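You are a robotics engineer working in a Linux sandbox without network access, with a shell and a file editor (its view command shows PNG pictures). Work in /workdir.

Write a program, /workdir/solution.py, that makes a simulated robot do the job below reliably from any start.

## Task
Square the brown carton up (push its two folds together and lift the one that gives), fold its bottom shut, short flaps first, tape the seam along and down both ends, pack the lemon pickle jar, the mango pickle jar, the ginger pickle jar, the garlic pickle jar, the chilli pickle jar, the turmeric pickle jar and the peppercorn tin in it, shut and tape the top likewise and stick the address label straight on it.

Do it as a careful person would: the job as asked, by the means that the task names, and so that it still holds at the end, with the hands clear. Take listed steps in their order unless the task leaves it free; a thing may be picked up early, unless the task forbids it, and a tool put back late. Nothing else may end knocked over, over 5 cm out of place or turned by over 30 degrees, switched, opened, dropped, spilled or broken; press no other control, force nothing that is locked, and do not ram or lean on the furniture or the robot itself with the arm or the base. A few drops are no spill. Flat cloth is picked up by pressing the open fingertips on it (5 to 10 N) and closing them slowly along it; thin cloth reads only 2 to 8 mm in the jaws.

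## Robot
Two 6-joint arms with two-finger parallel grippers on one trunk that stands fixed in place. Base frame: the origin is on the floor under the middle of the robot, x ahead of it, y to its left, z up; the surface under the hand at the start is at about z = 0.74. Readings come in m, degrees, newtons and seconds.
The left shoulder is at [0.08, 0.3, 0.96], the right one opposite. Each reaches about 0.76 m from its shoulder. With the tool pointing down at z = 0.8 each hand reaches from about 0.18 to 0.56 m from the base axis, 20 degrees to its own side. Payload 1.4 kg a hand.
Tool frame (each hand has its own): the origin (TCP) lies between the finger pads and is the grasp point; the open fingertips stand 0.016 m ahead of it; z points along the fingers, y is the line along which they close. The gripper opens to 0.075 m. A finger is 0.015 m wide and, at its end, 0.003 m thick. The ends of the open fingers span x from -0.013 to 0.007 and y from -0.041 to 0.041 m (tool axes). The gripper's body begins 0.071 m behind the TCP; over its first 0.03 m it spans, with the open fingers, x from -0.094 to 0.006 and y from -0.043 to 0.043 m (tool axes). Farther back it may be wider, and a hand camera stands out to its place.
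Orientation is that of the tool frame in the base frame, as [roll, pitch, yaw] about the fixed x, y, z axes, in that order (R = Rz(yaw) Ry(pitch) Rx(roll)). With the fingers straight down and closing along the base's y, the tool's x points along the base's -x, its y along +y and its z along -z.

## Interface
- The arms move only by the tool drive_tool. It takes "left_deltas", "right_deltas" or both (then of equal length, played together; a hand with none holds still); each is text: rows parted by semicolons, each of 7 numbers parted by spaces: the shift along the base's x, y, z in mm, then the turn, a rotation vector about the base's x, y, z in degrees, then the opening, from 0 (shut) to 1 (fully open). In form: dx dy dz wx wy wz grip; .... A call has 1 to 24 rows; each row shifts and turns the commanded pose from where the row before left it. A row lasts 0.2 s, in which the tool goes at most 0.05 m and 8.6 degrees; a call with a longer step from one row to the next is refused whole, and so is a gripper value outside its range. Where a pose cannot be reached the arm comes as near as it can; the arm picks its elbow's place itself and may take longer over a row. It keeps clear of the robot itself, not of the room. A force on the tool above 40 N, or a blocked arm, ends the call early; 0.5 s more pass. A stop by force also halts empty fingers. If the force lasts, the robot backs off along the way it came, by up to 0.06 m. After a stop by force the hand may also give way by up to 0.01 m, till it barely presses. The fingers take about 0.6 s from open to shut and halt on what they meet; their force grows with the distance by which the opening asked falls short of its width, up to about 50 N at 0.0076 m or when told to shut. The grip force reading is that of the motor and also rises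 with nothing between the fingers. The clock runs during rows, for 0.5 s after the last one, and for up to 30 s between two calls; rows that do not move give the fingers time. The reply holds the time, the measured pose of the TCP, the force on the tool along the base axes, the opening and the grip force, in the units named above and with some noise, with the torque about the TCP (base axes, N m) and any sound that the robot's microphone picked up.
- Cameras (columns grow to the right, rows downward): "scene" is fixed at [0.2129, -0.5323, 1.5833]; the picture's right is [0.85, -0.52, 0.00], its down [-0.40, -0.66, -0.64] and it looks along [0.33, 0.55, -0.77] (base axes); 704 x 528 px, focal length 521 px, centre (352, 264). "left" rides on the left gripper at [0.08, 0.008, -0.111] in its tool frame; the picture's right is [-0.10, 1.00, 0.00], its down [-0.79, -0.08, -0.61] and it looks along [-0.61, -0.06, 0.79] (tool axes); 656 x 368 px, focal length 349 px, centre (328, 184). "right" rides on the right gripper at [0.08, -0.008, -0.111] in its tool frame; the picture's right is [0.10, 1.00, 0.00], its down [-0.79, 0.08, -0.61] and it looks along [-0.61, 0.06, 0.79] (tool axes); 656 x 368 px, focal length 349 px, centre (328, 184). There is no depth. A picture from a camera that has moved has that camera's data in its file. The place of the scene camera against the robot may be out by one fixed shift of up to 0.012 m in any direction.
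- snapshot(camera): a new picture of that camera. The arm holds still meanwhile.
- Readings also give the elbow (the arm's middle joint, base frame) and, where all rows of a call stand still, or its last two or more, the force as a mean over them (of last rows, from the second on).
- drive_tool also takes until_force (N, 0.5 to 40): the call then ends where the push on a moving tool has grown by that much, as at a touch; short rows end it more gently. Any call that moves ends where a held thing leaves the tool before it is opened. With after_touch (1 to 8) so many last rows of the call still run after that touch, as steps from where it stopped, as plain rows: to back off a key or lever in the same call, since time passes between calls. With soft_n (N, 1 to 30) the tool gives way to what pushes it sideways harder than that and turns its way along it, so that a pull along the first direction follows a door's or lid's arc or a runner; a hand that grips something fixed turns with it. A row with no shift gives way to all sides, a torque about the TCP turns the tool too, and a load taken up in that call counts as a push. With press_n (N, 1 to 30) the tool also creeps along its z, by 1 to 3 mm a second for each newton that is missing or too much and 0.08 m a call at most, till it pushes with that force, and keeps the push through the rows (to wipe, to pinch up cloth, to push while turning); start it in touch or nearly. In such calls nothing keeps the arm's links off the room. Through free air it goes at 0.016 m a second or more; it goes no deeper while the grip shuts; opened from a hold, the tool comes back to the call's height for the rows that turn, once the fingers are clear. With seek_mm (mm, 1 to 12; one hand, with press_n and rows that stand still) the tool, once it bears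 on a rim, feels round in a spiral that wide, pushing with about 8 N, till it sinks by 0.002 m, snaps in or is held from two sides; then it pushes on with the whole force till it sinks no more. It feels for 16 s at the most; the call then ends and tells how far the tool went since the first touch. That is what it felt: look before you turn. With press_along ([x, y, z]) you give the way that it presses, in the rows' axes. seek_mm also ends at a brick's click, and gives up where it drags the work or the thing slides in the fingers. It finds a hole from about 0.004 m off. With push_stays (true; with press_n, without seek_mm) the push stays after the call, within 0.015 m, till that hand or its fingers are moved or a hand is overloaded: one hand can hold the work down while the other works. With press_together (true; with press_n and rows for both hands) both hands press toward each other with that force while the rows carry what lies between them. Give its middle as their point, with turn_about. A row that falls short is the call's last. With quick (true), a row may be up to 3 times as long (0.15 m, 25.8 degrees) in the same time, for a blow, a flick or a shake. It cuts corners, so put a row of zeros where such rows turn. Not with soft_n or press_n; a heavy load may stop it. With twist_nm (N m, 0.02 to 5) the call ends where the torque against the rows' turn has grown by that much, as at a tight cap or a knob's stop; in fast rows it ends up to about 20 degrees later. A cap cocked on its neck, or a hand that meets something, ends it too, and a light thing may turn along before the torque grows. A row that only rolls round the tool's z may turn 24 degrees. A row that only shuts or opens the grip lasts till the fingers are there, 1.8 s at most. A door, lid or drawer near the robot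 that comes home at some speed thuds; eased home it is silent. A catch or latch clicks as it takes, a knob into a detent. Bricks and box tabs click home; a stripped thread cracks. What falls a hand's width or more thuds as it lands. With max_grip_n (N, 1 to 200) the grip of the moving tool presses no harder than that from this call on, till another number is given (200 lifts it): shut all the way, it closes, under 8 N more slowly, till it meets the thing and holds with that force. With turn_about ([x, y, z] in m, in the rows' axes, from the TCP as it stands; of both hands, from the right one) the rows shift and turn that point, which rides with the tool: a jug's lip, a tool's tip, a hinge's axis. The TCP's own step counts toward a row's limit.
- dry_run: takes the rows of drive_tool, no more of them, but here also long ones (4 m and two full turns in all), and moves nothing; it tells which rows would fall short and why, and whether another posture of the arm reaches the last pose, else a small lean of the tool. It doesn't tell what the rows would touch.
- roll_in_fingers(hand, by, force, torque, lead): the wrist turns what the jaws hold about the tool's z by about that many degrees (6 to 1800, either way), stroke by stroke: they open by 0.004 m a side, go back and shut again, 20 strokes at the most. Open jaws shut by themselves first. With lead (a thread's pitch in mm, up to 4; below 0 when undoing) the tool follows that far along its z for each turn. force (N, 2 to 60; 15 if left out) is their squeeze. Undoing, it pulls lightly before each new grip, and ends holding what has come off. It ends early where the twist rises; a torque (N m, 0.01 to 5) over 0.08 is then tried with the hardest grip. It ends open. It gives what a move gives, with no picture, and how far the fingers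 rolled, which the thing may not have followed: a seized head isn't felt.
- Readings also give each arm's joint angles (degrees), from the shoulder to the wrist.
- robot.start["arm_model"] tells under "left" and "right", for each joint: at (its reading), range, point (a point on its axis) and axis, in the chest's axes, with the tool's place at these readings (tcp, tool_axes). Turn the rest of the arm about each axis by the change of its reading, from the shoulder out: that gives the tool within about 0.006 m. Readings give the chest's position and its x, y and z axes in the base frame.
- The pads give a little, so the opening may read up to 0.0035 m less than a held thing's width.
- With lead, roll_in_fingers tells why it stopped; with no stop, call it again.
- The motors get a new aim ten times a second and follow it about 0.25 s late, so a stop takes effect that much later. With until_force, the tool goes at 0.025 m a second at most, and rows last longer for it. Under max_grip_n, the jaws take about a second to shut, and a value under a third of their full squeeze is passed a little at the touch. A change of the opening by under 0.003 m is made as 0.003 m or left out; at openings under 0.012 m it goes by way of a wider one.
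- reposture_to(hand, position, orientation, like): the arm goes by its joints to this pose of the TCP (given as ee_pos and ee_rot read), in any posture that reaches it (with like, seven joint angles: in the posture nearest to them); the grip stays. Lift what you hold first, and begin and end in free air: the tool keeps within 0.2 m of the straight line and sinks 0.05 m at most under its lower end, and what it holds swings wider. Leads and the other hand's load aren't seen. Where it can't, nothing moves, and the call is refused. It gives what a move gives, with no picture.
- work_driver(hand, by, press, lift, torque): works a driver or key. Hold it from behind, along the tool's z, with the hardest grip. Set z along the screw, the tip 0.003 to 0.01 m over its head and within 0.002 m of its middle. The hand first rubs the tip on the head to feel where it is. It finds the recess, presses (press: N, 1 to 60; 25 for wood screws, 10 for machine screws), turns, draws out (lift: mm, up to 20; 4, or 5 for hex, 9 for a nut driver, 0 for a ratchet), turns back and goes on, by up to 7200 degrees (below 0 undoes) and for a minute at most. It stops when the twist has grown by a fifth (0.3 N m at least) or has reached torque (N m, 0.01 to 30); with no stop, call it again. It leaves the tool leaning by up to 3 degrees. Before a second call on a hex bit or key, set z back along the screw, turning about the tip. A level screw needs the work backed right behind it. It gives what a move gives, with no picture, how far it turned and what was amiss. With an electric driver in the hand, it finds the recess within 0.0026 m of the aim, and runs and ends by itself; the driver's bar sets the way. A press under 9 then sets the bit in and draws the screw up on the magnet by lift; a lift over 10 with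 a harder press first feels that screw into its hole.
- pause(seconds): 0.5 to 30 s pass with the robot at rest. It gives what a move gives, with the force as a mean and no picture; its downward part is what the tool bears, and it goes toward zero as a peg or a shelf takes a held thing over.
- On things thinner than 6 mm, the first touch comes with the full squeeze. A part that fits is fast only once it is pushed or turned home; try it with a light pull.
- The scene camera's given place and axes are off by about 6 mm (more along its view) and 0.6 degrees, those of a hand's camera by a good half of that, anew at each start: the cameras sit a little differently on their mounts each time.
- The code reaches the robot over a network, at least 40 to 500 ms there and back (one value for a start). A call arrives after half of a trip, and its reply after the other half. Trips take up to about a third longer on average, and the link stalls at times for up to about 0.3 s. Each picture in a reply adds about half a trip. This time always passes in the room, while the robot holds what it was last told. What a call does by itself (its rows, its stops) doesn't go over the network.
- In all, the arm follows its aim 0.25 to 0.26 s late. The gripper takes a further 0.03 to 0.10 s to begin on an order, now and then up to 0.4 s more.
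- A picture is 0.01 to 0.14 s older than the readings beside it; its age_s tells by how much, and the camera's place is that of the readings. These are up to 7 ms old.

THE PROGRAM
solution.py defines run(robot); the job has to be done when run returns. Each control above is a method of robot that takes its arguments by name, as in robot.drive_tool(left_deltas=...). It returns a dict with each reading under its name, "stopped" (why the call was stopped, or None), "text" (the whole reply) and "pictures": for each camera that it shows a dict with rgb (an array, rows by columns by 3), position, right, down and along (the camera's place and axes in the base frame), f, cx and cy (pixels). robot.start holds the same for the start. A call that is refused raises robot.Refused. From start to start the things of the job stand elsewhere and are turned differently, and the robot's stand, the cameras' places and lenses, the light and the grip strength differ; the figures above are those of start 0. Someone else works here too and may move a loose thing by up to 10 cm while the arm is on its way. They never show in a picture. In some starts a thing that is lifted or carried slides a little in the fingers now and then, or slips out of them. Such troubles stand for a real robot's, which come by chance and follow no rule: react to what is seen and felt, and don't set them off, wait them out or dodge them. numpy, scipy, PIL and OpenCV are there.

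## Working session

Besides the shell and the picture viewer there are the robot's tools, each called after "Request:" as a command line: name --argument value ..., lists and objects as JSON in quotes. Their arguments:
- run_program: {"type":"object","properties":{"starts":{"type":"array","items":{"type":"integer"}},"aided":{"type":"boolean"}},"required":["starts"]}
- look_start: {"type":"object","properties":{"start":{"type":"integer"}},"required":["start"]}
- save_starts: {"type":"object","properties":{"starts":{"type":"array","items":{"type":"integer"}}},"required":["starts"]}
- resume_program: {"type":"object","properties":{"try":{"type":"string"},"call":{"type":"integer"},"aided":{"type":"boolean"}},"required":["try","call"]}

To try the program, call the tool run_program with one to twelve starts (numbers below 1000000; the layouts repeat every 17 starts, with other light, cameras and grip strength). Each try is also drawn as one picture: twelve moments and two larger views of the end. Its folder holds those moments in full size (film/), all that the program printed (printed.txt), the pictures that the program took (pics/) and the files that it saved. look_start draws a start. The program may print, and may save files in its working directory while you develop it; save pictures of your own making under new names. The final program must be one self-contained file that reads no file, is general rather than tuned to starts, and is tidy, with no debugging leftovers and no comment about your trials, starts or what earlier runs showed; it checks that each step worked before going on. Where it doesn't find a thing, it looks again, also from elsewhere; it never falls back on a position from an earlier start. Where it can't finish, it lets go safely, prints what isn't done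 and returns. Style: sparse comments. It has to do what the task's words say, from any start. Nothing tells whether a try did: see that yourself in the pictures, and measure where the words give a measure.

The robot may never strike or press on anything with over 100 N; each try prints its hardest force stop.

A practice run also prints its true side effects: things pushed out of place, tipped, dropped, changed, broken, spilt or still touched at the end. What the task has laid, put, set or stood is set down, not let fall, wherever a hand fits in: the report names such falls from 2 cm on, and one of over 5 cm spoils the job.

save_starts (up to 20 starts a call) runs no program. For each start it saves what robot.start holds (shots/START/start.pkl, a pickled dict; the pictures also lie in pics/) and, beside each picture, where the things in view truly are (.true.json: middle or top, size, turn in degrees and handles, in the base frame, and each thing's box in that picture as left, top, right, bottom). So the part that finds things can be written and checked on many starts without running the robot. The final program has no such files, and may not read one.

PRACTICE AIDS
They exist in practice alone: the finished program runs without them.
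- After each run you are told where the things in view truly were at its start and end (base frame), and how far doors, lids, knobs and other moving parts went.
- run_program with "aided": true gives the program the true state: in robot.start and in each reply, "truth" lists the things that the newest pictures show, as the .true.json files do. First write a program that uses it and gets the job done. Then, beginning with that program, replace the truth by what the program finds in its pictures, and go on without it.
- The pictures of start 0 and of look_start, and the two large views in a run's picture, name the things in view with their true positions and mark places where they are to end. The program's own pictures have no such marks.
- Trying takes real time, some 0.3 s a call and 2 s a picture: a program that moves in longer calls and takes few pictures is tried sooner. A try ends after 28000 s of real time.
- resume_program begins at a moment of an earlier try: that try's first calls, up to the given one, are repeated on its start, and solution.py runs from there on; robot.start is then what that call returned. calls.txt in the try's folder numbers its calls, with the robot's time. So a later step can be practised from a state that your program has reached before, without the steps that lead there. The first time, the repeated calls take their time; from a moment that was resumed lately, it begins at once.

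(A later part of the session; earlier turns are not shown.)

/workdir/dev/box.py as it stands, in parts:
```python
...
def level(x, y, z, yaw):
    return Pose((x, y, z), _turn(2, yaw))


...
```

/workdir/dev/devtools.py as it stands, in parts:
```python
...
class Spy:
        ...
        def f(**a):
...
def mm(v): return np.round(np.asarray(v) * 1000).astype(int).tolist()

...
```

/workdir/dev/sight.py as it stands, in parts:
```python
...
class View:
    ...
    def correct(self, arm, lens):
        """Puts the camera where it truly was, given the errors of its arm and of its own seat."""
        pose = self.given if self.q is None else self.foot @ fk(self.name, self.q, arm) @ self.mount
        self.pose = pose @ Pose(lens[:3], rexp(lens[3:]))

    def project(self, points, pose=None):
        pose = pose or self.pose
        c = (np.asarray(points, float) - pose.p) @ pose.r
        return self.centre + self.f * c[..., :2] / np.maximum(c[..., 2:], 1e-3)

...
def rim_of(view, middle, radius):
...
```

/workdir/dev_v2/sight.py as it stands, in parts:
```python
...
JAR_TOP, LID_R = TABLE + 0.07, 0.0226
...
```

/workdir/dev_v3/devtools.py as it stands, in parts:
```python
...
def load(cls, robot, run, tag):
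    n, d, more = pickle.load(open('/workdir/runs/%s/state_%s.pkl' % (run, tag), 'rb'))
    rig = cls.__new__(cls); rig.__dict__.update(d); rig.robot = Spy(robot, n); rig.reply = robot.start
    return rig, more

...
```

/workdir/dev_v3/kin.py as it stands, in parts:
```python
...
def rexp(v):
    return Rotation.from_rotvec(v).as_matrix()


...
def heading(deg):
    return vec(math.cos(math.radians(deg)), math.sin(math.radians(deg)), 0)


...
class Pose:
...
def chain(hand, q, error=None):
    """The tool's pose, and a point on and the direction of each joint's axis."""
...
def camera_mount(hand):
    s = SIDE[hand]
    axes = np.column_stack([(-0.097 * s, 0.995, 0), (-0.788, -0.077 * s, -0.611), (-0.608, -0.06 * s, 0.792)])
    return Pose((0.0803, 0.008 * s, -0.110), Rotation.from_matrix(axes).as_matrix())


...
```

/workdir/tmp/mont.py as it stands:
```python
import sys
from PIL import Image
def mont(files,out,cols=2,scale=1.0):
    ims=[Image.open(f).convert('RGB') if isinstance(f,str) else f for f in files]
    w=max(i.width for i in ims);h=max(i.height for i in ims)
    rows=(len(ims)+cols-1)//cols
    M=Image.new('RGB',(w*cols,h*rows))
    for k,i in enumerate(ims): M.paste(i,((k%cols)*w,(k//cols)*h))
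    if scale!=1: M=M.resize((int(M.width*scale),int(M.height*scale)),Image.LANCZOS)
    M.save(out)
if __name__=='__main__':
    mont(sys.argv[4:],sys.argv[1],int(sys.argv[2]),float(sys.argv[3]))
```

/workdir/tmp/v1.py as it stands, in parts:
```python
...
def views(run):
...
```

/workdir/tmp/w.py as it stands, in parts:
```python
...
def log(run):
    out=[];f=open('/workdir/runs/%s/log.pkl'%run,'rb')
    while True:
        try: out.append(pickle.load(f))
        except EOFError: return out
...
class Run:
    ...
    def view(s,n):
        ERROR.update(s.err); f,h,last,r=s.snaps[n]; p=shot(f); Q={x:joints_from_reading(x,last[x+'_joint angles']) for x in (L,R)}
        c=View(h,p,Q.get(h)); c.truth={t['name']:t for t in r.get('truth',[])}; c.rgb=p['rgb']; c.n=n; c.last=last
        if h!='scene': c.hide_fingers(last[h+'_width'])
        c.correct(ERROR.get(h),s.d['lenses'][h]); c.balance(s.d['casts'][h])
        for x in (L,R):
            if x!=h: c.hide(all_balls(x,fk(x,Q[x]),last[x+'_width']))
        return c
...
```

View /workdir/tmp/m.png

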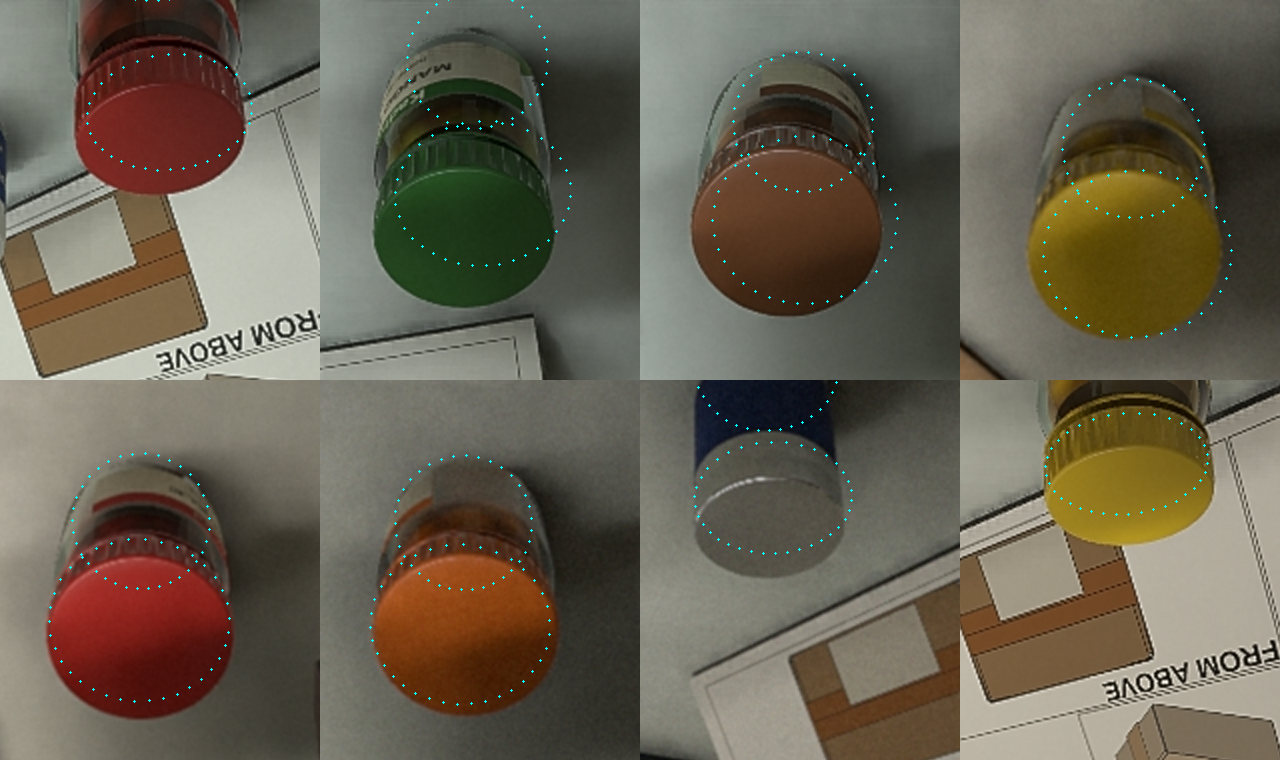

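```bash
cd /workdir/tmp; cat > k1.py <<'E'
from w import *
import v1,v5
data={}
def collect(vs,T,key):
    obs=[];seenq=[]
    for v in vs:
        if v.q is None: continue
        if any(h==v.name and np.abs(v.q-q).max()<1.5 for h,q in seenq): continue
        seenq.append((v.name,v.q)); pts=[]
        tops={n:vec(*t['centre'][:2],t['foot_top_z'][1]) for n,t in v.truth.items() if n in GOODS}
        g=v.truth.get('red tape gun')
        if g: tops['reel']=level(*g['handles'][0],g['yaw'])@REEL
        for n,top in tops.items():
            rad=REEL_R if n=='reel' else 0.0205 if n==TIN else LID_R
            best=max((rim_of(v,top+d,rad) for d in [0*X]+[0.009*heading(a) for a in range(0,360,60)]),key=lambda r:r[0]*(0.88<r[2]/rad<1.12))
            if best[0]>0.55 and 0.88<best[2]/rad<1.12: pts.append((top,v.project(best[1])))
        if pts: obs.append(dict(hand=v.name,q=v.q,foot=v.foot,f=v.f,c=v.centre,pts=pts,n=v.n,prev=v.prev))
    data[key]=obs; print(key,len(obs),sum(len(o['pts']) for o in obs))
def prevs(lg,vs):
    for v in vs:
        if v.q is None: continue
        rows=[a[v.name+'_deltas'] for n,name,a,r in lg if n<v.n and v.name+'_deltas' in a][-1]
        rows=[np.array(x.split(),float) for x in rows.split(';')]; rows=[x for x in rows if np.abs(x[:6]).max()>0.01]
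        p=fk(v.name,v.q,AS_READ); x=rows[-1] if rows else np.zeros(7)
        v.prev=v.q-ik(v.name,Pose(p.p-x[:3]/1000,rexp(-np.radians(x[3:6]))@p.r),AS_READ)[0]
for s in (0,3,7,9,13,16):
    r=Run('080_start%d'%s); vs=[r.view(n) for n in sorted(r.snaps)[:45]]; prevs(r.log,vs); collect(vs,None,'80_%d'%s)
keep=pickle.load(open('keep.pkl','rb'))
for run,s in v1.RUNS:
    ERROR.update({L:AS_READ,R:AS_READ}); vs=v1.views(run); e,l,_=keep[run]
    for v in vs: v.correct(e.get(v.name),l[v.name])
    prevs(log(run),vs); collect(vs,None,run)
pickle.dump(data,open('k1.pkl','wb'))
E
OMP_NUM_THREADS=1 python k1.py
```

```text
80_0 13 37
80_3 13 38
80_7 15 35
80_9 15 33
80_13 11 31
80_16 12 28
078_start17 14 36
079_start18 13 37
079_start22 13 40
079_start28 14 37
079_start31 12 25
079_start33 14 38
```

```bash
cd /workdir/tmp; cat > k2.py <<'E'
from w import *
data=pickle.load(open('k1.pkl','rb'))
def torque(h,q):
    pose,P,A=chain(h,q,AS_READ)
    masses=[(1,0.5*(P[1]+P[2]),1.2),(2,0.5*(P[2]+P[3]),1.0),(3,0.5*(P[3]+P[4]),0.45),(4,P[4]+0.03*pose.r[:,2],0.4),(5,pose@vec(-0.03,0,-0.1),0.75)]
    return np.array([sum(np.cross(c-P[j],-9.81*m*Z)@A[j] for k,c,m in masses if k>=j) for j in range(6)])
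sets=[]
for key,obs in data.items():
    for h in (L,R):
        o=[x for x in obs if x['hand']==h]
        for x in o: x['tau']=torque(h,x['q'])
        if sum(len(x['pts']) for x in o)>=14: sets.append((key,h,o))
spread=np.r_[0.6,0.8,0.8,2.5,2,2.7,[0.004]*3,[0.002]*3,[0.005]*3]
def res(h,o,v,extra):
    out=[]
    for x in o:
        e=np.r_[v[:6]+extra(x),v[6:9]]; cam=x['foot']@fk(h,x['q'],e)@camera_mount(h)@Pose(v[9:12],rexp(v[12:15]))
        for top,uv in x['pts']:
            c=cam.inv()@top; out.append(x['c']+x['f']*c[:2]/c[2]-uv)
    return np.array(out)
def fit(feats,label,show=False):
    # linearised joint fit: own offsets per set, shared coefficients
    n=len(feats); Js=[];g=np.zeros(n); V=[np.zeros(15) for _ in sets]
    for it in range(4):
        rows=[];rhs=[];allr=[]
        for i,(key,h,o) in enumerate(sets):
            ex=lambda gg:(lambda x:sum((c*f(x) for c,f in zip(gg,feats)),np.zeros(6)))
            r0=res(h,o,V[i],ex(g)).ravel(); allr.append(r0); w=1/np.sqrt(1+(r0/2.5)**2)
            J=np.zeros((len(r0)+15,15*len(sets)+n))
            for k in range(15): J[:len(r0),15*i+k]=w*(res(h,o,V[i]+np.eye(15)[k]*spread*0.01,ex(g)).ravel()-r0)/0.01
            for k in range(n): J[:len(r0),15*len(sets)+k]=w*(res(h,o,V[i],ex(g+np.eye(n)[k]*0.01)).ravel()-r0)/0.01
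            J[len(r0):,15*i:15*i+15]=np.eye(15); rows.append(J); rhs.append(np.r_[-r0*w,-V[i]/spread])
        A=np.vstack(rows); d=np.linalg.lstsq(A,np.concatenate(rhs),rcond=None)[0]
        for i in range(len(sets)): V[i]=V[i]+d[15*i:15*i+15]*spread
        g=g+d[15*len(sets):]
    r=np.linalg.norm(np.concatenate(allr).reshape(-1,2),axis=1); sd=np.sqrt(np.diag(np.linalg.inv(A.T@A))[15*len(sets):])
    print(label,'res50/80/95',np.percentile(r,[50,80,95]),'g',g,'sd',sd); print('    mean',np.mean(V,0)[:6],mm(np.mean(V,0)[6:9]),'std',np.std(V,0)[:6],mm(np.std(V,0)[6:9]))
    if show:
        for (key,h,o),v in zip(sets[:6],V):
            for x in o: print(key,x['n'],np.round(x['tau'],1),np.round(x['prev'],1),np.round(res(h,[x],v,ex(g)).mean(0),1),len(x['pts']))
E6=np.eye(6)
if __name__=='__main__':
    print(len(sets)); fit([],'const',True)
    fit([lambda x,j=j:E6[j]*x['tau'] for j in range(1,6)],'compliance')
    fit([lambda x,j=j:E6[j]*np.tanh(x['tau']/0.05) for j in range(3,6)],'sign tau')
    fit([lambda x,j=j:E6[j]*np.tanh(x['prev']/0.3) for j in range(6)],'direction')
E
OMP_NUM_THREADS=1 python k2.py | cut -c1-200
```

```text
17
const res50/80/95 [0.971 1.8   2.676] g [] sd []
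    mean [ 0.005  0.129 -0.234  0.867 -0.239  0.009] [3, 0, 0] std [0.496 0.513 0.47  2.038 1.407 2.177] [8, 3, 3]
80_0 4 [ 0.   7.4  5.3  0.1 -0.2 -0. ] [-0.5  0.8 -1.3 -0.5  2.   6.1] [ 0.7 -1.4] 4
80_0 7 [ 0.   5.   5.3  0.1 -0.5 -0. ] [ 0.  -0.2  9.3 -9.1  0.   0. ] [ 0.3 -0.1] 3
80_0 11 [0.  4.9 5.7 0.6 0.3 0.1] [ 2.5 -0.1 -0.7 -0.1 -3.3 -4.4] [1.  0.7] 2
80_0 14 [ 0.   9.1  4.8 -0.2  0.5  0. ] [ 1.3  3.6 -0.6  0.6 -0.9 -4.3] [-1.5 -0.6] 4
80_0 17 [ 0.   4.6  5.7  0.6 -0.1  0. ] [-3.7 -4.1  1.3 -0.1  6.5 -2.1] [0.5 0.8] 3
80_0 22 [ 0.  13.   5.9  0.7 -0.   0. ] [ 0.8  6.7 -5.9 -1.5 -1.5  8.4] [-0.8 -0.5] 1
80_0 38 [ 0.   6.3  4.5 -0.   0.   0. ] [-5.4 -1.2  2.7  1.9  1.1 -2.4] [-0.2 -0.1] 2
80_0 41 [ 0.   7.3  5.3  0.2 -0.2 -0. ] [ 3.2  0.3 -7.   5.6  2.2  7.3] [-0.3  0.7] 6
80_0 52 [ 0.   6.4  4.5 -0.   0.   0. ] [-3.2 -0.4  7.1 -5.4 -2.2 -7.2] [ 1.5 -0.3] 2
80_0 62 [ 0.   7.4  5.3  0.2 -0.2 -0. ] [ 3.2  0.4 -7.2  5.7  2.2  7.2] [-0.5  0.7] 6
80_3 4 [ 0.   7.4  5.3  0.1 -0.2 -0. ] [ 1.1  1.5 -2.2 -0.2  2.   7.6] [-1.   0.7] 4
80_3 7 [ 0.   5.   5.3  0.1 -0.5 -0. ] [ 0.  -0.3  9.3 -9.1  0.   0. ] [ 0.8 -0.3] 2
80_3 11 [0.  4.9 5.7 0.7 0.3 0.1] [ 2.5 -0.1 -0.7 -0.1 -3.3 -4.5] [0.2 0.2] 5
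80_3 14 [ 0.   9.1  4.8 -0.2  0.5  0. ] [ 1.3  3.5 -0.6  0.6 -0.9 -4.3] [-1.3 -1.6] 2
80_3 17 [ 0.   4.6  5.7  0.6 -0.1  0. ] [-3.7 -4.1  1.3 -0.1  6.5 -2.2] [0.  0.2] 6
80_3 22 [ 0.  13.4  6.2  1.  -0.  -0. ] [ 0.1  4.8 -4.1 -2.2 -1.4  7.3] [-3.9 -0.4] 1
80_3 38 [ 0.   9.4  4.9 -0.  -0.  -0. ] [-1.7  1.  -0.7  1.5 -2.4  4.5] [ 0.9 -0.4] 3
80_3 41 [ 0.   7.5  5.3  0.1 -0.2 -0. ] [ 1.3 -3.8 -2.4  5.   2.8  8.4] [-0.4  0.2] 6
80_3 94 [ 0.   9.5  4.9 -0.  -0.  -0. ] [-1.4  3.6  2.8 -5.  -2.6 -8.6] [1.1 0. ] 3
80_7 4 [ 0.   7.4  5.3  0.1 -0.2 -0. ] [ 1.3  0.4 -0.  -1.5  2.1  8.8] [-0.1  1.5] 4
80_7 7 [ 0.   5.1  5.3  0.1 -0.5 -0. ] [ 0.  -0.2  9.3 -9.1 -0.   0. ] [-0.1 -0.5] 5
80_7 11 [0.  4.9 5.7 0.6 0.3 0.1] [ 2.5 -0.1 -0.7 -0.1 -3.3 -4.4] [-0.   0.4] 4
80_7 14 [ 0.   9.2  4.8 -0.2  0.5  0. ] [ 1.3  3.6 -0.7  0.7 -0.9 -4.3] [ 0.3 -0.5] 3
80_7 17 [ 0.   4.5  5.7  0.6 -0.1  0. ] [-3.7 -4.1  1.3 -0.1  6.5 -2.1] [-0.3  0.4] 3
80_7 22 [ 0.  13.2  5.8  0.7  0.   0. ] [-0.4  4.9 -4.1 -1.3 -1.5  7.1] [ 2.4 -3.6] 1
80_7 38 [ 0.  12.6  5.7  0.5 -0.   0. ] [-4.5  3.5 -6.2  2.8  0.8 -1.6] [-1.1 -0.2] 1
80_7 54 [ 0.   9.7  4.8 -0.1  0.   0. ] [-5.6  6.9 -7.7  5.9 -0.   0. ] [1.4 0.6] 1
80_7 57 [ 0.   7.9  5.2  0.  -0.2 -0. ] [ 1.4 -3.4 -1.4  3.8  2.3  7. ] [ 0.2 -0. ] 3
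80_7 60 [ 0.   5.1  5.3  0.1 -0.5 -0. ] [-4.6 -1.4  1.9 -0.5  2.3  3. ] [0.2 0.4] 4
80_7 94 [ 0.   9.8  4.8 -0.2  0.   0. ] [ 3.   2.1 -1.  -0.7 -2.4 -4.5] [-1.2 -0.8] 1
80_9 4 [ 0.   7.4  5.3  0.1 -0.2 -0. ] [ 1.2  1.8 -2.5 -0.2  2.2  8.8] [-0.5  0.4] 2
80_9 7 [ 0.   5.   5.3  0.1 -0.5 -0. ] [ 0.  -0.2  9.3 -9.1  0.   0. ] [ 0.1 -1.4] 2
80_9 11 [0.  4.9 5.7 0.7 0.3 0.1] [ 2.5 -0.1 -0.6 -0.1 -3.3 -4.5] [ 0.2 -0.1] 5
80_9 14 [ 0.   9.2  4.8 -0.2  0.5  0. ] [ 1.3  3.6 -0.6  0.6 -0.9 -4.3] [-2.3 -0.9] 2
80_9 17 [ 0.   4.5  5.7  0.6 -0.1  0. ] [-3.8 -4.1  1.2  0.   6.5 -2.2] [0.5 0.7] 3
80_9 22 [ 0.  13.1  6.   0.8  0.   0. ] [ 0.3  5.1 -4.5 -1.7 -1.7  7.8] [-1.2 -0.6] 2
80_9 38 [ 0.  12.6  5.6  0.4  0.   0. ] [ -3.4   7.3 -10.7   5.1   0.1  -0.2] [  0.7 -13.3] 1
80_9 54 [ 0.  11.4  5.2  0.   0.   0. ] [-4.6  6.3 -8.5  3.6  0.  -0.2] [-0.1 -0. ] 2
80_9 57 [ 0.   7.3  5.3  0.2 -0.2 -0. ] [ 1.3 -6.1  2.9  2.1  2.2  7.2] [-0.4  1.3] 4
80_9 68 [ 0.  11.3  5.1  0.   0.   0. ] [-1.3  6.1 -2.8 -2.1 -2.2 -7.2] [ 2.1 -0.3] 2
80_13 4 [ 0.   7.4  5.3  0.1 -0.2 -0. ] [ 0.9  0.5 -0.9 -0.5  2.   7.4] [-0.1  0.5] 3
80_13 7 [ 0.   5.   5.3  0.2 -0.5 -0. ] [ 0.  -0.3  9.4 -9.1 -0.   0. ] [-0.1 -0.3] 1
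80_13 11 [0.  4.9 5.7 0.7 0.3 0.1] [ 2.5 -0.1 -0.7 -0.1 -3.3 -4.5] [ 0.4 -0.1] 5
80_13 14 [ 0.   9.1  4.8 -0.2  0.5  0. ] [ 1.3  3.6 -0.7  0.7 -0.9 -4.3] [-0.4 -0.5] 3
80_13 17 [ 0.   4.5  5.7  0.6 -0.1  0. ] [-3.8 -4.1  1.2 -0.   6.5 -2.2] [-0.3  0.5] 4
80_13 22 [ 0.  13.   5.9  0.8  0.   0. ] [ 0.3  4.9 -4.  -1.7 -1.8  7.9] [-0.  -0.2] 2
80_13 38 [ 0.  11.2  5.1 -0.   0.   0. ] [ -4.6   9.  -11.8   9.2   0.   -0.1] [ 3.  -0.7] 1
80_13 41 [ 0.   7.6  5.3  0.2 -0.2 -0. ] [ 0.2 -5.5  2.1  2.3  2.2  7.1] [-0.2  0.4] 6
80_16 4 [ 0.   7.5  5.3  0.1 -0.2 -0. ] [ 3.3  1.1 -0.1 -1.9  2.1  9.8] [-0.3  0.1] 3
80_16 7 [ 0.   5.1  5.3  0.1 -0.5 -0. ] [ 0.  -0.2  9.3 -9.1  0.   0. ] [-0.1 -0.9] 1
80_16 11 [0.  4.9 5.7 0.7 0.3 0.1] [ 2.5 -0.1 -0.7 -0.1 -3.3 -4.5] [ 0.2 -0.1] 6
80_16 14 [ 0.   9.1  4.8 -0.2  0.5  0. ] [ 1.3  3.5 -0.6  0.7 -0.9 -4.3] [-0.5 -0.3] 2
80_16 17 [ 0.   4.4  5.7  0.6 -0.1  0. ] [-3.7 -4.2  1.2 -0.1  6.5 -2.1] [0.1 0.3] 4
80_16 22 [ 0.  11.   5.  -0.1 -0.  -0. ] [ 1.5  4.2 -2.2 -0.4 -1.5  7.9] [ 0.3 -3.3] 1
80_16 25 [ 0.   7.6  5.2  0.1 -0.2 -0. ] [ 1.3 -5.1  1.4  2.7  2.2  7.1] [0.1 0.6] 4
compliance res50/80/95 [0.907 1.683 2.53 ] g [ 0.049 -0.022  0.436  0.709  1.905] sd [0.007 0.042 0.075 0.126 0.906]
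    mean [-0.054 -0.623  0.049  0.855 -0.198 -0.064] [4, 0, 0] std [0.46  0.339 0.425 2.007 1.394 2.187] [8, 3, 3]
sign tau res50/80/95 [0.959 1.74  2.57 ] g [0.146 0.097 0.159] sd [0.023 0.022 0.058]
    mean [-0.046  0.131 -0.108  0.612 -0.212 -0.048] [3, 1, 1] std [0.465 0.492 0.52  2.054 1.357 2.185] [8, 3, 3]
direction res50/80/95 [0.753 1.278 2.044] g [-0.158 -0.03  -0.023 -0.033 -0.082 -0.094] sd [0.01  0.018 0.013 0.011 0.015 0.026]
    mean [ 0.043  0.235 -0.334  0.786 -0.163 -0.026] [3, 0, 0] std [0.41  0.441 0.373 2.109 1.337 2.241] [8, 3, 3]
```

```bash
cd /workdir; ls dev; wc -l dev/*.py; cat solution.py; ls runs | tail -20
```

```text
__pycache__
box.py
devtools.py
eyes.py
gun.py
jars.py
job.py
kin.py
layouts.py
motion.py
shape.py
sight.py
viz.py
   87 dev/box.py
  104 dev/devtools.py
  246 dev/eyes.py
   41 dev/gun.py
   35 dev/jars.py
  624 dev/job.py
  215 dev/kin.py
    7 dev/layouts.py
  136 dev/motion.py
  125 dev/shape.py
  196 dev/sight.py
   25 dev/viz.py
 1841 total
import sys; sys.path.insert(0,'/workdir/dev')
from devtools import *
def run(robot):
    play(robot,3)
075_start6
076_start6
077_start17
077_start18
077_start22
077_start28
077_start31
077_start33
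078_start17
079_start18
079_start22
079_start28
079_start31
079_start33
080_start0
080_start13
080_start16
080_start3
080_start7
080_start9
```

```bash
cd /workdir/dev; cat kin.py shape.py motion.py
```

```text
import math
import numpy as np
import cv2
from scipy.spatial.transform import Rotation
from scipy.optimize import least_squares

L, R = 'left', 'right'
SIDE = {L: 1.0, R: -1.0}
OTHER = {L: R, R: L}
X, Y, Z = np.eye(3)
TABLE = 0.74


def vec(*a):
    return np.array(a, float)


def unit(v):
    v = np.asarray(v, float)
    return v / np.linalg.norm(v)


def rot(axis, deg):
    return Rotation.from_rotvec(unit(axis) * math.radians(deg)).as_matrix()


def rexp(v):
    return Rotation.from_rotvec(v).as_matrix()


def rlog(m):
    return Rotation.from_matrix(m).as_rotvec()


def angle_between(a, b):
    return math.degrees(np.linalg.norm(rlog(a @ b.T)))


def wrap(deg, period=360.0):
    return (deg + period / 2) % period - period / 2


def heading(deg):
    return vec(math.cos(math.radians(deg)), math.sin(math.radians(deg)), 0)


def bearing(v):
    return math.degrees(math.atan2(v[1], v[0]))


def tool_axes(z, x):
    """Tool orientation with the fingers along z and the camera side toward x."""
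    z = unit(z)
    x = unit(np.asarray(x, float) - z * np.dot(x, z))
    return np.column_stack([x, np.cross(z, x), z])


def down(yaw=0.0, lean=0.0):
    """Fingers down, the hand's back toward `yaw`, the fingertips leaning `lean` degrees that way."""
    return rot(Z, yaw) @ rot(Y, -lean) @ tool_axes(-Z, -X)


class Pose:
    def __init__(self, p=(0, 0, 0), r=None):
        self.p = np.array(p, float)
        self.r = np.eye(3) if r is None else np.array(r, float)

    def __matmul__(self, o):
        if isinstance(o, Pose):
            return Pose(self.p + self.r @ o.p, self.r @ o.r)
        return np.asarray(o, float) @ self.r.T + self.p

    def inv(self):
        return Pose(-self.r.T @ self.p, self.r.T)

    def shifted(self, v):
        return Pose(self.p + v, self.r)

    def turned(self, m, about=None):
        c = self.p if about is None else np.asarray(about, float)
        return Pose(c + m @ (self.p - c), m @ self.r)

    def toward(self, o, t):
        return Pose(self.p + t * (o.p - self.p), rexp(t * rlog(o.r @ self.r.T)) @ self.r)

    def __repr__(self):
        return 'Pose(%s, z%s x%s)' % (np.round(self.p, 4), np.round(self.r[:, 2], 3), np.round(self.r[:, 0], 3))


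# Joints: base yaw (to the left), shoulder, elbow, wrist pitch, wrist yaw (to the left), roll.
UPPER, FORE, FORE_TILT, WRIST = 0.264, math.hypot(0.245, 0.06), math.degrees(math.atan2(0.06, 0.245)), 0.074
WRIST_TO_TCP, TIP = vec(0.044, 0, 0.1663), vec(-0.003, 0, 0.016)
Q_LOW = vec(-148, -88, 2, -88, -88, -118)
Q_HIGH = vec(148, 118, 175, 88, 88, 118)

# How far each arm's joints (degrees) and foot (m) lie from where they are read; the survey finds it.
AS_READ = np.zeros(9)
ERROR = {L: AS_READ, R: AS_READ}


def joints_from_reading(hand, a):
    s = -SIDE[hand]
    return vec(s * a[0], a[1], a[3], a[4], -s * (a[5] - 90), s * a[6])


def reading_from_joints(hand, q):
    s = -SIDE[hand]
    return [s * q[0], q[1], 0.0, q[2], q[3], 90 - s * q[4], s * q[5]]


def _turn(i, deg):
    c, s = math.cos(math.radians(deg)), math.sin(math.radians(deg))
    if i == 0:
        return np.array([[1, 0, 0], [0, c, -s], [0, s, c]])
    if i == 1:
        return np.array([[c, 0, s], [0, 1, 0], [-s, 0, c]])
    return np.array([[c, -s, 0], [s, c, 0], [0, 0, 1]])


def foot(hand):
    return vec(0.06, 0.3 * SIDE[hand], 0.96)


def chain(hand, q, error=None):
    """The tool's pose, and a point on and the direction of each joint's axis."""
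    error = ERROR[hand] if error is None else error
    q, base = q + error[:6], foot(hand) + error[6:]
    r1 = _turn(2, q[0])
    shoulder = base + 0.02 * r1[:, 0]
    r2 = r1 @ _turn(1, q[1])
    elbow = shoulder + UPPER * r2[:, 2]
    r3 = r2 @ _turn(1, q[2] - 90)
    pitch = elbow + r3 @ vec(0.245, 0, 0.06)
    r4 = r3 @ _turn(1, q[3])
    wrist = pitch + WRIST * r4[:, 0]
    r5 = r4 @ _turn(2, q[4])
    r6 = r5 @ _turn(0, q[5]) @ np.array([[0, 0, 1], [0, 1, 0], [-1, 0, 0]])
    points = np.array([base, shoulder, elbow, pitch, wrist, wrist])
    axes = np.array([Z, r1[:, 1], r1[:, 1], r1[:, 1], r4[:, 2], r5[:, 0]])
    return Pose(wrist + r6 @ WRIST_TO_TCP, r6), points, axes


def fk(hand, q, error=None):
    return chain(hand, q, error)[0]


def ik(hand, pose, error=None):
    """Joint angles for a pose and the margin to the nearest joint limit in degrees (negative: out of reach)."""
    error = ERROR[hand] if error is None else error
    w = pose.p - pose.r @ WRIST_TO_TCP - foot(hand) - error[6:]
    q1 = bearing(w)
    m = _turn(2, -q1) @ pose.r
    zx, zy, zz = m[:, 2]
    q5 = math.degrees(math.asin(max(-1.0, min(1.0, zy))))
    dip = math.degrees(math.atan2(-zz, zx))
    a = math.hypot(w[0], w[1]) - 0.02 - WRIST * math.cos(math.radians(dip))
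    b = w[2] + WRIST * math.sin(math.radians(dip))
    d = math.hypot(a, b)
    c = (d * d - UPPER ** 2 - FORE ** 2) / (2 * UPPER * FORE)
    bend = math.acos(max(-1.0, min(1.0, c)))
    q2 = math.degrees(math.atan2(a, b) - math.atan2(FORE * math.sin(bend), UPPER + FORE * math.cos(bend)))
    q3 = math.degrees(bend) + FORE_TILT
    q4 = wrap(dip + 90 - q2 - q3)
    rest = (_turn(1, dip) @ _turn(2, q5)).T @ m
    q6 = math.degrees(math.atan2(rest[2, 1], rest[1, 1]))
    q = vec(q1, q2, q3, q4, q5, q6) - error[:6]
    margin = min((q - Q_LOW).min(), (Q_HIGH - q).min(), (UPPER + FORE - 0.004 - d) * 500)
    return q, margin


def jacobian(hand, q, point=None):
    pose, points, axes = chain(hand, q)
    p = pose.p if point is None else point
    return np.vstack([np.cross(axes, p - points).T, axes.T])


def tip_pose(point, r, tip=TIP):
    """The tool's pose that puts the fingertips at a point."""
    return Pose(np.asarray(point, float) - r @ tip, r)


STIFFNESS = vec(80, 80, 80, 20, 10, 10)


def loaded(hand, pose, force, point=None):
    """The command that makes the soft arm push with a force while it stands at the pose."""
    q = ik(hand, pose)[0]
    torque = jacobian(hand, q, point)[:3].T @ np.asarray(force, float)
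    return fk(hand, q + np.degrees(torque / STIFFNESS))


def camera_mount(hand):
    s = SIDE[hand]
    axes = np.column_stack([(-0.097 * s, 0.995, 0), (-0.788, -0.077 * s, -0.611), (-0.608, -0.06 * s, 0.792)])
    return Pose((0.0803, 0.008 * s, -0.110), Rotation.from_matrix(axes).as_matrix())


def viewing(hand, eye, target, below):
    """The tool's pose that puts its camera at `eye`, looking at `target`, the picture's down toward `below`."""
    along = unit(np.asarray(target, float) - eye)
    d = unit(np.asarray(below, float) - along * np.dot(below, along))
    return Pose(eye, np.column_stack([np.cross(d, along), d, along])) @ camera_mount(hand).inv()


def eased(hand, pose, margin=8.0, about=TIP):
    """The pose, turned about a point of the tool as little as keeps the joints off their limits."""
    if ik(hand, pose)[1] >= margin:
        return pose
    pivot = pose @ about

    def misfit(v):
        q, least = ik(hand, pose.turned(rexp(v), pivot))
        return np.r_[np.degrees(v), 8 * np.maximum(margin - np.r_[q - Q_LOW, Q_HIGH - q, least], 0)]

    return pose.turned(rexp(least_squares(misfit, np.zeros(3), x_scale=0.1, max_nfev=40).x), pivot)
from kin import *
import functools
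import heapq
import itertools

TRUNK = (Pose((0.045, 0, 0.86)), vec(0.115, 0.48, 0.03))
TOP = (Pose((0.5, 0, TABLE - 0.5)), vec(0.34, 1.0, 0.5))
NO_BALLS = np.zeros((0, 4))


@functools.lru_cache(None)
def tool_balls(opening):
    """Balls (x, y, z, radius) that cover the gripper and its camera, in the tool's frame."""
    balls = []
    for side in (-1, 1):
        for back, reach, rib in ((0.002, 0.008, 0.003), (0.015, 0.014, 0.005), (0.03, 0.023, 0.008), (0.045, 0.035, 0.012),
                                 (0.06, 0.052, 0.016), (0.078, 0.08, 0.02)):
            r = rib / 2 + 0.001
            balls += [(x, side * (opening + rib) / 2, 0.016 - back, r) for x in np.linspace(0.007 - r, r - reach, 2 + int(reach / 0.02))]
    balls += [(x, y, -0.086, 0.016) for x in (-0.009, -0.044, -0.079) for y in (-0.03, 0, 0.03)]
    balls += [(-0.044, 0, z, 0.036) for z in (-0.11, -0.14, -0.166)]
    return np.array(balls + [(0.02, 0, -0.11, 0.008), (0.045, 0, -0.11, 0.008), (0.08, 0, -0.111, 0.02)])


def moved(pose, balls):
    return np.column_stack([pose @ balls[:, :3], balls[:, 3]])


def hand_balls(pose, opening):
    return moved(pose, tool_balls(round(opening, 3)))


def link_balls(points, axes):
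    _, shoulder, elbow, pitch, wrist, _ = points
    knee = elbow + 0.06 * np.cross(rot(axes[2], FORE_TILT) @ unit(pitch - elbow), axes[2])
    balls = [(*(shoulder + (elbow - shoulder) * t), 0.045) for t in (0.3, 0.55, 0.8, 1.0)]
    balls += [(*(knee + (pitch - knee) * t), 0.04) for t in (0.15, 0.45, 0.75)]
    return np.array(balls + [(*pitch, 0.045), (*(pitch + wrist) / 2, 0.045), (*wrist, 0.045), (*(wrist + 0.06 * axes[4]), 0.04)])


def arm_balls(hand, pose):
    return link_balls(*chain(hand, ik(hand, pose)[0])[1:])


def all_balls(hand, pose, opening=0.0):
    return np.vstack([hand_balls(pose, opening), arm_balls(hand, pose)])


def gap(a, b):
    return (np.linalg.norm(a[:, None, :3] - b[None, :, :3], axis=2) - a[:, None, 3] - b[None, :, 3]).min()


def clearance(points, radii, blocks):
    """The least distance of balls from blocks, each a frame and its half sizes."""
    origins, axes, halves = (np.array(part) for part in zip(*((f.p, f.r, half) for f, half in blocks)))
    d = np.abs(np.einsum('...nbi,bij->...nbj', points[..., None, :] - origins, axes)) - halves
    return (np.linalg.norm(np.maximum(d, 0), axis=-1) + np.minimum(d.max(-1), 0) - radii[:, None]).min((-1, -2))


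def beyond(point, normal):
    """The half space on the far side of an upright plane, as a block."""
    return Pose(point + normal, np.column_stack([normal, np.cross(Z, normal), Z])), vec(1, 2, 2)


def board(front, left=0.24):
    """The instruction board at the back of the table, as a block."""
    return Pose((front + 0.25, (left - 0.24) / 2, 0.9), rot(Y, 8)), vec(0.23, (left + 0.24) / 2, 0.18)


def route(hand, start, goal, blocks, other, opening, held=NO_BALLS, spare=0.025):
    """Poses to swing through from start to goal, clear of the blocks and the other arm; None if there is no way."""
    carried = np.vstack([tool_balls(round(opening, 3)), held])
    weight = vec(1, 1, 0.7, 0.4, 0.35, 0.25)

    def room(q):
        pose, points, axes = chain(hand, q)
        arm = link_balls(points, axes)
        balls = np.vstack([moved(pose, carried), arm[4:]])
        free = min(clearance(balls[:, :3], balls[:, 3], blocks + [TRUNK, TOP]), gap(np.vstack([balls, arm[:4]]), other) - 0.025)
        return min(free, gap(balls[:len(carried)], arm[:3]))

    ends = [ik(hand, pose)[0] for pose in (start, goal)]
    near = [min(room(q), spare) - 0.002 for q in ends]
    if gap(moved(goal, carried), other) < 0:
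        return None

    def fits(q):
        return room(q) > min([spare] + [least + 0.0008 * np.linalg.norm((q - end) * weight) for least, end in zip(near, ends)])

    def clear(a, b):
        ts = np.linspace(0, 1, 3 + int(np.linalg.norm((b - a) * weight) / 2.2))[1:-1]
        return all(fits(a + (b - a) * t) for t in ts[np.argsort(np.arange(len(ts)) * 0.618 % 1)])

    if clear(*ends):
        return [goal]
    nodes, random = list(ends), np.random.default_rng(0)
    for pose, q in zip((start, goal), ends):
        away = [d * way for d in (0.04, 0.09, 0.15) for way in (Z, -pose.r[:, 2], unit(Z - pose.r[:, 2] + 1e-6))]
        nodes += [ik(hand, pose.shifted(v))[0] for v in away] + [q - vec(0, d, 0, 0, 0, 0) for d in (12, 24, 36)]
    known = {}
    for batch in range(4):
        for _ in range(40 * batch):
            t = random.choice([0, random.random(), 1])
            nodes.append(ends[0] + (ends[1] - ends[0]) * t + random.normal((0, -18, 0, 0, 0, 0), 15) * random.random() * 1.6)
        nodes = ends + [q for q in nodes[2:] if min((q - Q_LOW).min(), (Q_HIGH - q).min()) > 5 and fits(q)]
        length = np.linalg.norm((np.array(nodes)[:, None] - np.array(nodes)) * weight, axis=2) + 6
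        queue, done = [(0.0, 0.0, [0])], set()
        while queue:
            _, cost, path = heapq.heappop(queue)
            i = path[-1]
            if i in done:
                continue
            if i:
                key = (tuple(nodes[path[-2]]), tuple(nodes[i]))
                if key not in known:
                    known[key] = clear(nodes[path[-2]], nodes[i])
                if not known[key]:
                    continue
            if i == 1:
                return [fk(hand, nodes[k]) for k in path[1:-1]] + [goal]
            done.add(i)
            for k in np.r_[1, np.argsort(length[i])[1:14]]:
                if k not in done:
                    heapq.heappush(queue, (cost + length[i, k] + length[k, 1], cost + length[i, k], path + [k]))
    return None
from kin import *
from shape import *
import re
import itertools


class Trouble(Exception):
    pass


class Rig:
    """Both arms: readings, the commanded poses and motion along paths."""

    def __init__(self, robot):
        self.robot = robot
        self.reading, self.q, self.width = {}, {}, {}
        self.read(robot.start)
        self.aim, self.sent = dict(self.reading), dict(self.reading)
        self.grip = {h: min(1.0, self.width[h] / 0.0745) for h in (L, R)}
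        self.held, self.heard = {}, ''

    def read(self, reply):
        for h in (L, R) if 'clock' in reply else ():
            self.reading[h] = Pose(reply[h + '_ee_pos'], Rotation.from_euler('xyz', reply[h + '_ee_rot'], degrees=True).as_matrix())
            self.q[h] = joints_from_reading(h, reply[h + '_joint angles'])
            self.width[h] = reply[h + '_width']
        self.pose = {h: self.reading[h] @ fk(h, self.q[h], AS_READ).inv() @ fk(h, self.q[h]) for h in (L, R)}

    def call(self, name, **args):
        reply = getattr(self.robot, name)(**args)
        self.read(reply)
        self.heard += str(reply.get('heard', ''))
        return reply

    def recalibrate(self, errors):
        ERROR.update(errors)
        self.aim = {h: fk(h, ik(h, self.sent[h], AS_READ)[0]) for h in (L, R)}
        self.read({})

    def tip(self, hand):
        return self.pose[hand] @ TIP

    def play(self, paths, rest=0, **options):
        """Plays lists of (pose, grip), one entry a row."""
        n = max(len(p) for p in paths.values()) + rest
        rows = {}
        for h, path in paths.items():
            rows[h], last = [], self.sent[h]
            for pose, grip in list(path) + [path[-1]] * (n - len(path)):
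                q, margin = ik(h, pose)
                if margin < -5:
                    raise Trouble('the %s hand cannot reach %s' % (h, np.round(pose.p, 2)))
                to = fk(h, q, AS_READ)
                last = last.toward(to, 1 / max(1, np.linalg.norm(to.p - last.p) / 0.0495, angle_between(to.r, last.r) / 8.5))
                rows[h].append((pose, last, grip))
        for i in range(0, n, 24):
            parts = {h: [(self.aim[h], self.sent[h], self.grip[h])] + rows[h][i:i + 24] for h in rows}
            text = {h + '_deltas': ';'.join('%.3f %.3f %.3f %.3f %.3f %.3f %.4f' % (*(b.p - a.p) * 1000, *np.degrees(rlog(b.r @ a.r.T)), grip)
                                            for (_, a, _), (_, b, grip) in zip(part, part[1:])) for h, part in parts.items()}
            reply = self.call('drive_tool', **text, **options)
            for h, part in parts.items():
                self.aim[h], self.sent[h], self.grip[h] = (self.pose[h], self.reading[h], part[1][2]) if reply['stopped'] else part[-1]
            if reply['stopped']:
                raise Trouble(reply['stopped'])
            for key, note in reply.items():
                short = re.findall(r'short by ([\d.]+) m and ([\d.]+) deg', str(note)) if 'out of reach' in key else []
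                if any(float(m) > 0.015 or float(deg) > 12 for m, deg in short):
                    raise Trouble(key)

    def place(self, hand, pose):
        """Goes to a pose given outright, which also brings the commanded pose back in step."""
        q = ik(hand, pose)[0]
        to = fk(hand, q, AS_READ)
        self.call('reposture_to', hand=hand, position=to.p.tolist(), like=[float(v) for v in reading_from_joints(hand, q)],
                  orientation=Rotation.from_matrix(to.r).as_euler('xyz', degrees=True).tolist())
        self.aim[hand], self.sent[hand] = pose, to

    def go(self, targets, speed=0.2, turn=38.0, grip=None, rest=0):
        """Straight moves through each hand's list of poses, in step with one another."""
        targets = {h: [eased(h, p, 4) for p in ([t] if isinstance(t, Pose) else t)] for h, t in targets.items()}
        paths, at = {h: [] for h in targets}, self.aim
        for k in range(max(len(t) for t in targets.values())):
            to = {h: t[min(k, len(t) - 1)] for h, t in targets.items()}
            seconds = max(max(np.linalg.norm(to[h].p - at[h].p) / speed, angle_between(to[h].r, at[h].r) / turn) for h in to)
            n = max(1, math.ceil(seconds / 0.2 - 1e-6))
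            for h in to:
                paths[h] += [(at[h].toward(to[h], (i + 1) / n), (grip or {}).get(h, self.grip[h])) for i in range(n)]
            at = to
        self.play(paths, rest)

    def swing(self, targets, grip=None, rest=0, speed=0.22):
        """Moves through each hand's list of poses with the joints turning evenly."""
        paths = {}
        for h, poses in targets.items():
            q, paths[h] = ik(h, self.aim[h])[0], []
            for pose in [poses] if isinstance(poses, Pose) else poses:
                to = ik(h, eased(h, pose, 4))[0]
                fine = [fk(h, q + (to - q) * t) for t in np.linspace(0, 1, 13)]
                seconds = 12 * max(max(np.linalg.norm(a.p - b.p) / speed, angle_between(a.r, b.r) / 40.0) for a, b in zip(fine, fine[1:]))
                n = max(1, math.ceil(seconds / 0.2), math.ceil(np.abs(to - q).max() / 12))
                paths[h] += [(fk(h, q + (to - q) * (i + 1) / n), (grip or {}).get(h, self.grip[h])) for i in range(n)]
                q = to
        self.play(paths, rest)

    def body(self, hand, pose=None):
        pose = pose or self.aim[hand]
        return np.vstack([moved(pose, self.held.get(hand, NO_BALLS)), all_balls(hand, pose, 0.075 * self.grip[hand])])

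    def travel(self, targets, grip=None, rest=0):
        """Takes the hands to these poses by clear ways, together where they cannot meet."""
        targets = {h: eased(h, goal, 4) for h, goal in targets.items()}
        while targets:
            paths, swept = {}, {h: self.body(h) for h in (L, R)}
            for h, goal in targets.items():
                opening = 0.075 * max(self.grip[h], (grip or {}).get(h, 0))
                path = route(h, self.aim[h], goal, self.obstacles(), swept[OTHER[h]], opening, self.held.get(h, NO_BALLS))
                if path:
                    paths[h], qs = path, [ik(h, pose)[0] for pose in [self.aim[h]] + path]
                    swept[h] = np.vstack([self.body(h, fk(h, a + (b - a) * t))[-26:] for a, b in zip(qs, qs[1:]) for t in np.linspace(0, 1, 4)])
            if not paths:
                raise Trouble('there is no clear way for the %s hand' % ' or the '.join(targets))
            self.swing(paths, grip, rest)
            targets = {h: goal for h, goal in targets.items() if h not in paths}

    def jaws(self, hand, grip, force=200):
        self.play({hand: [(self.aim[hand], grip)]}, max_grip_n=force)

    def settle(self, hand, pose, tries=2, speed=0.1):
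        """Goes to the pose and makes up for what the soft joints leave; returns the offset that this took."""
        bias = np.zeros(3)
        for k in range(tries + 1):
            self.go({hand: pose.shifted(bias)}, speed=speed)
            miss = pose.p - self.pose[hand].p
            if k == tries or np.linalg.norm(miss) < 0.002:
                return bias
            bias = bias + 0.85 * miss
```

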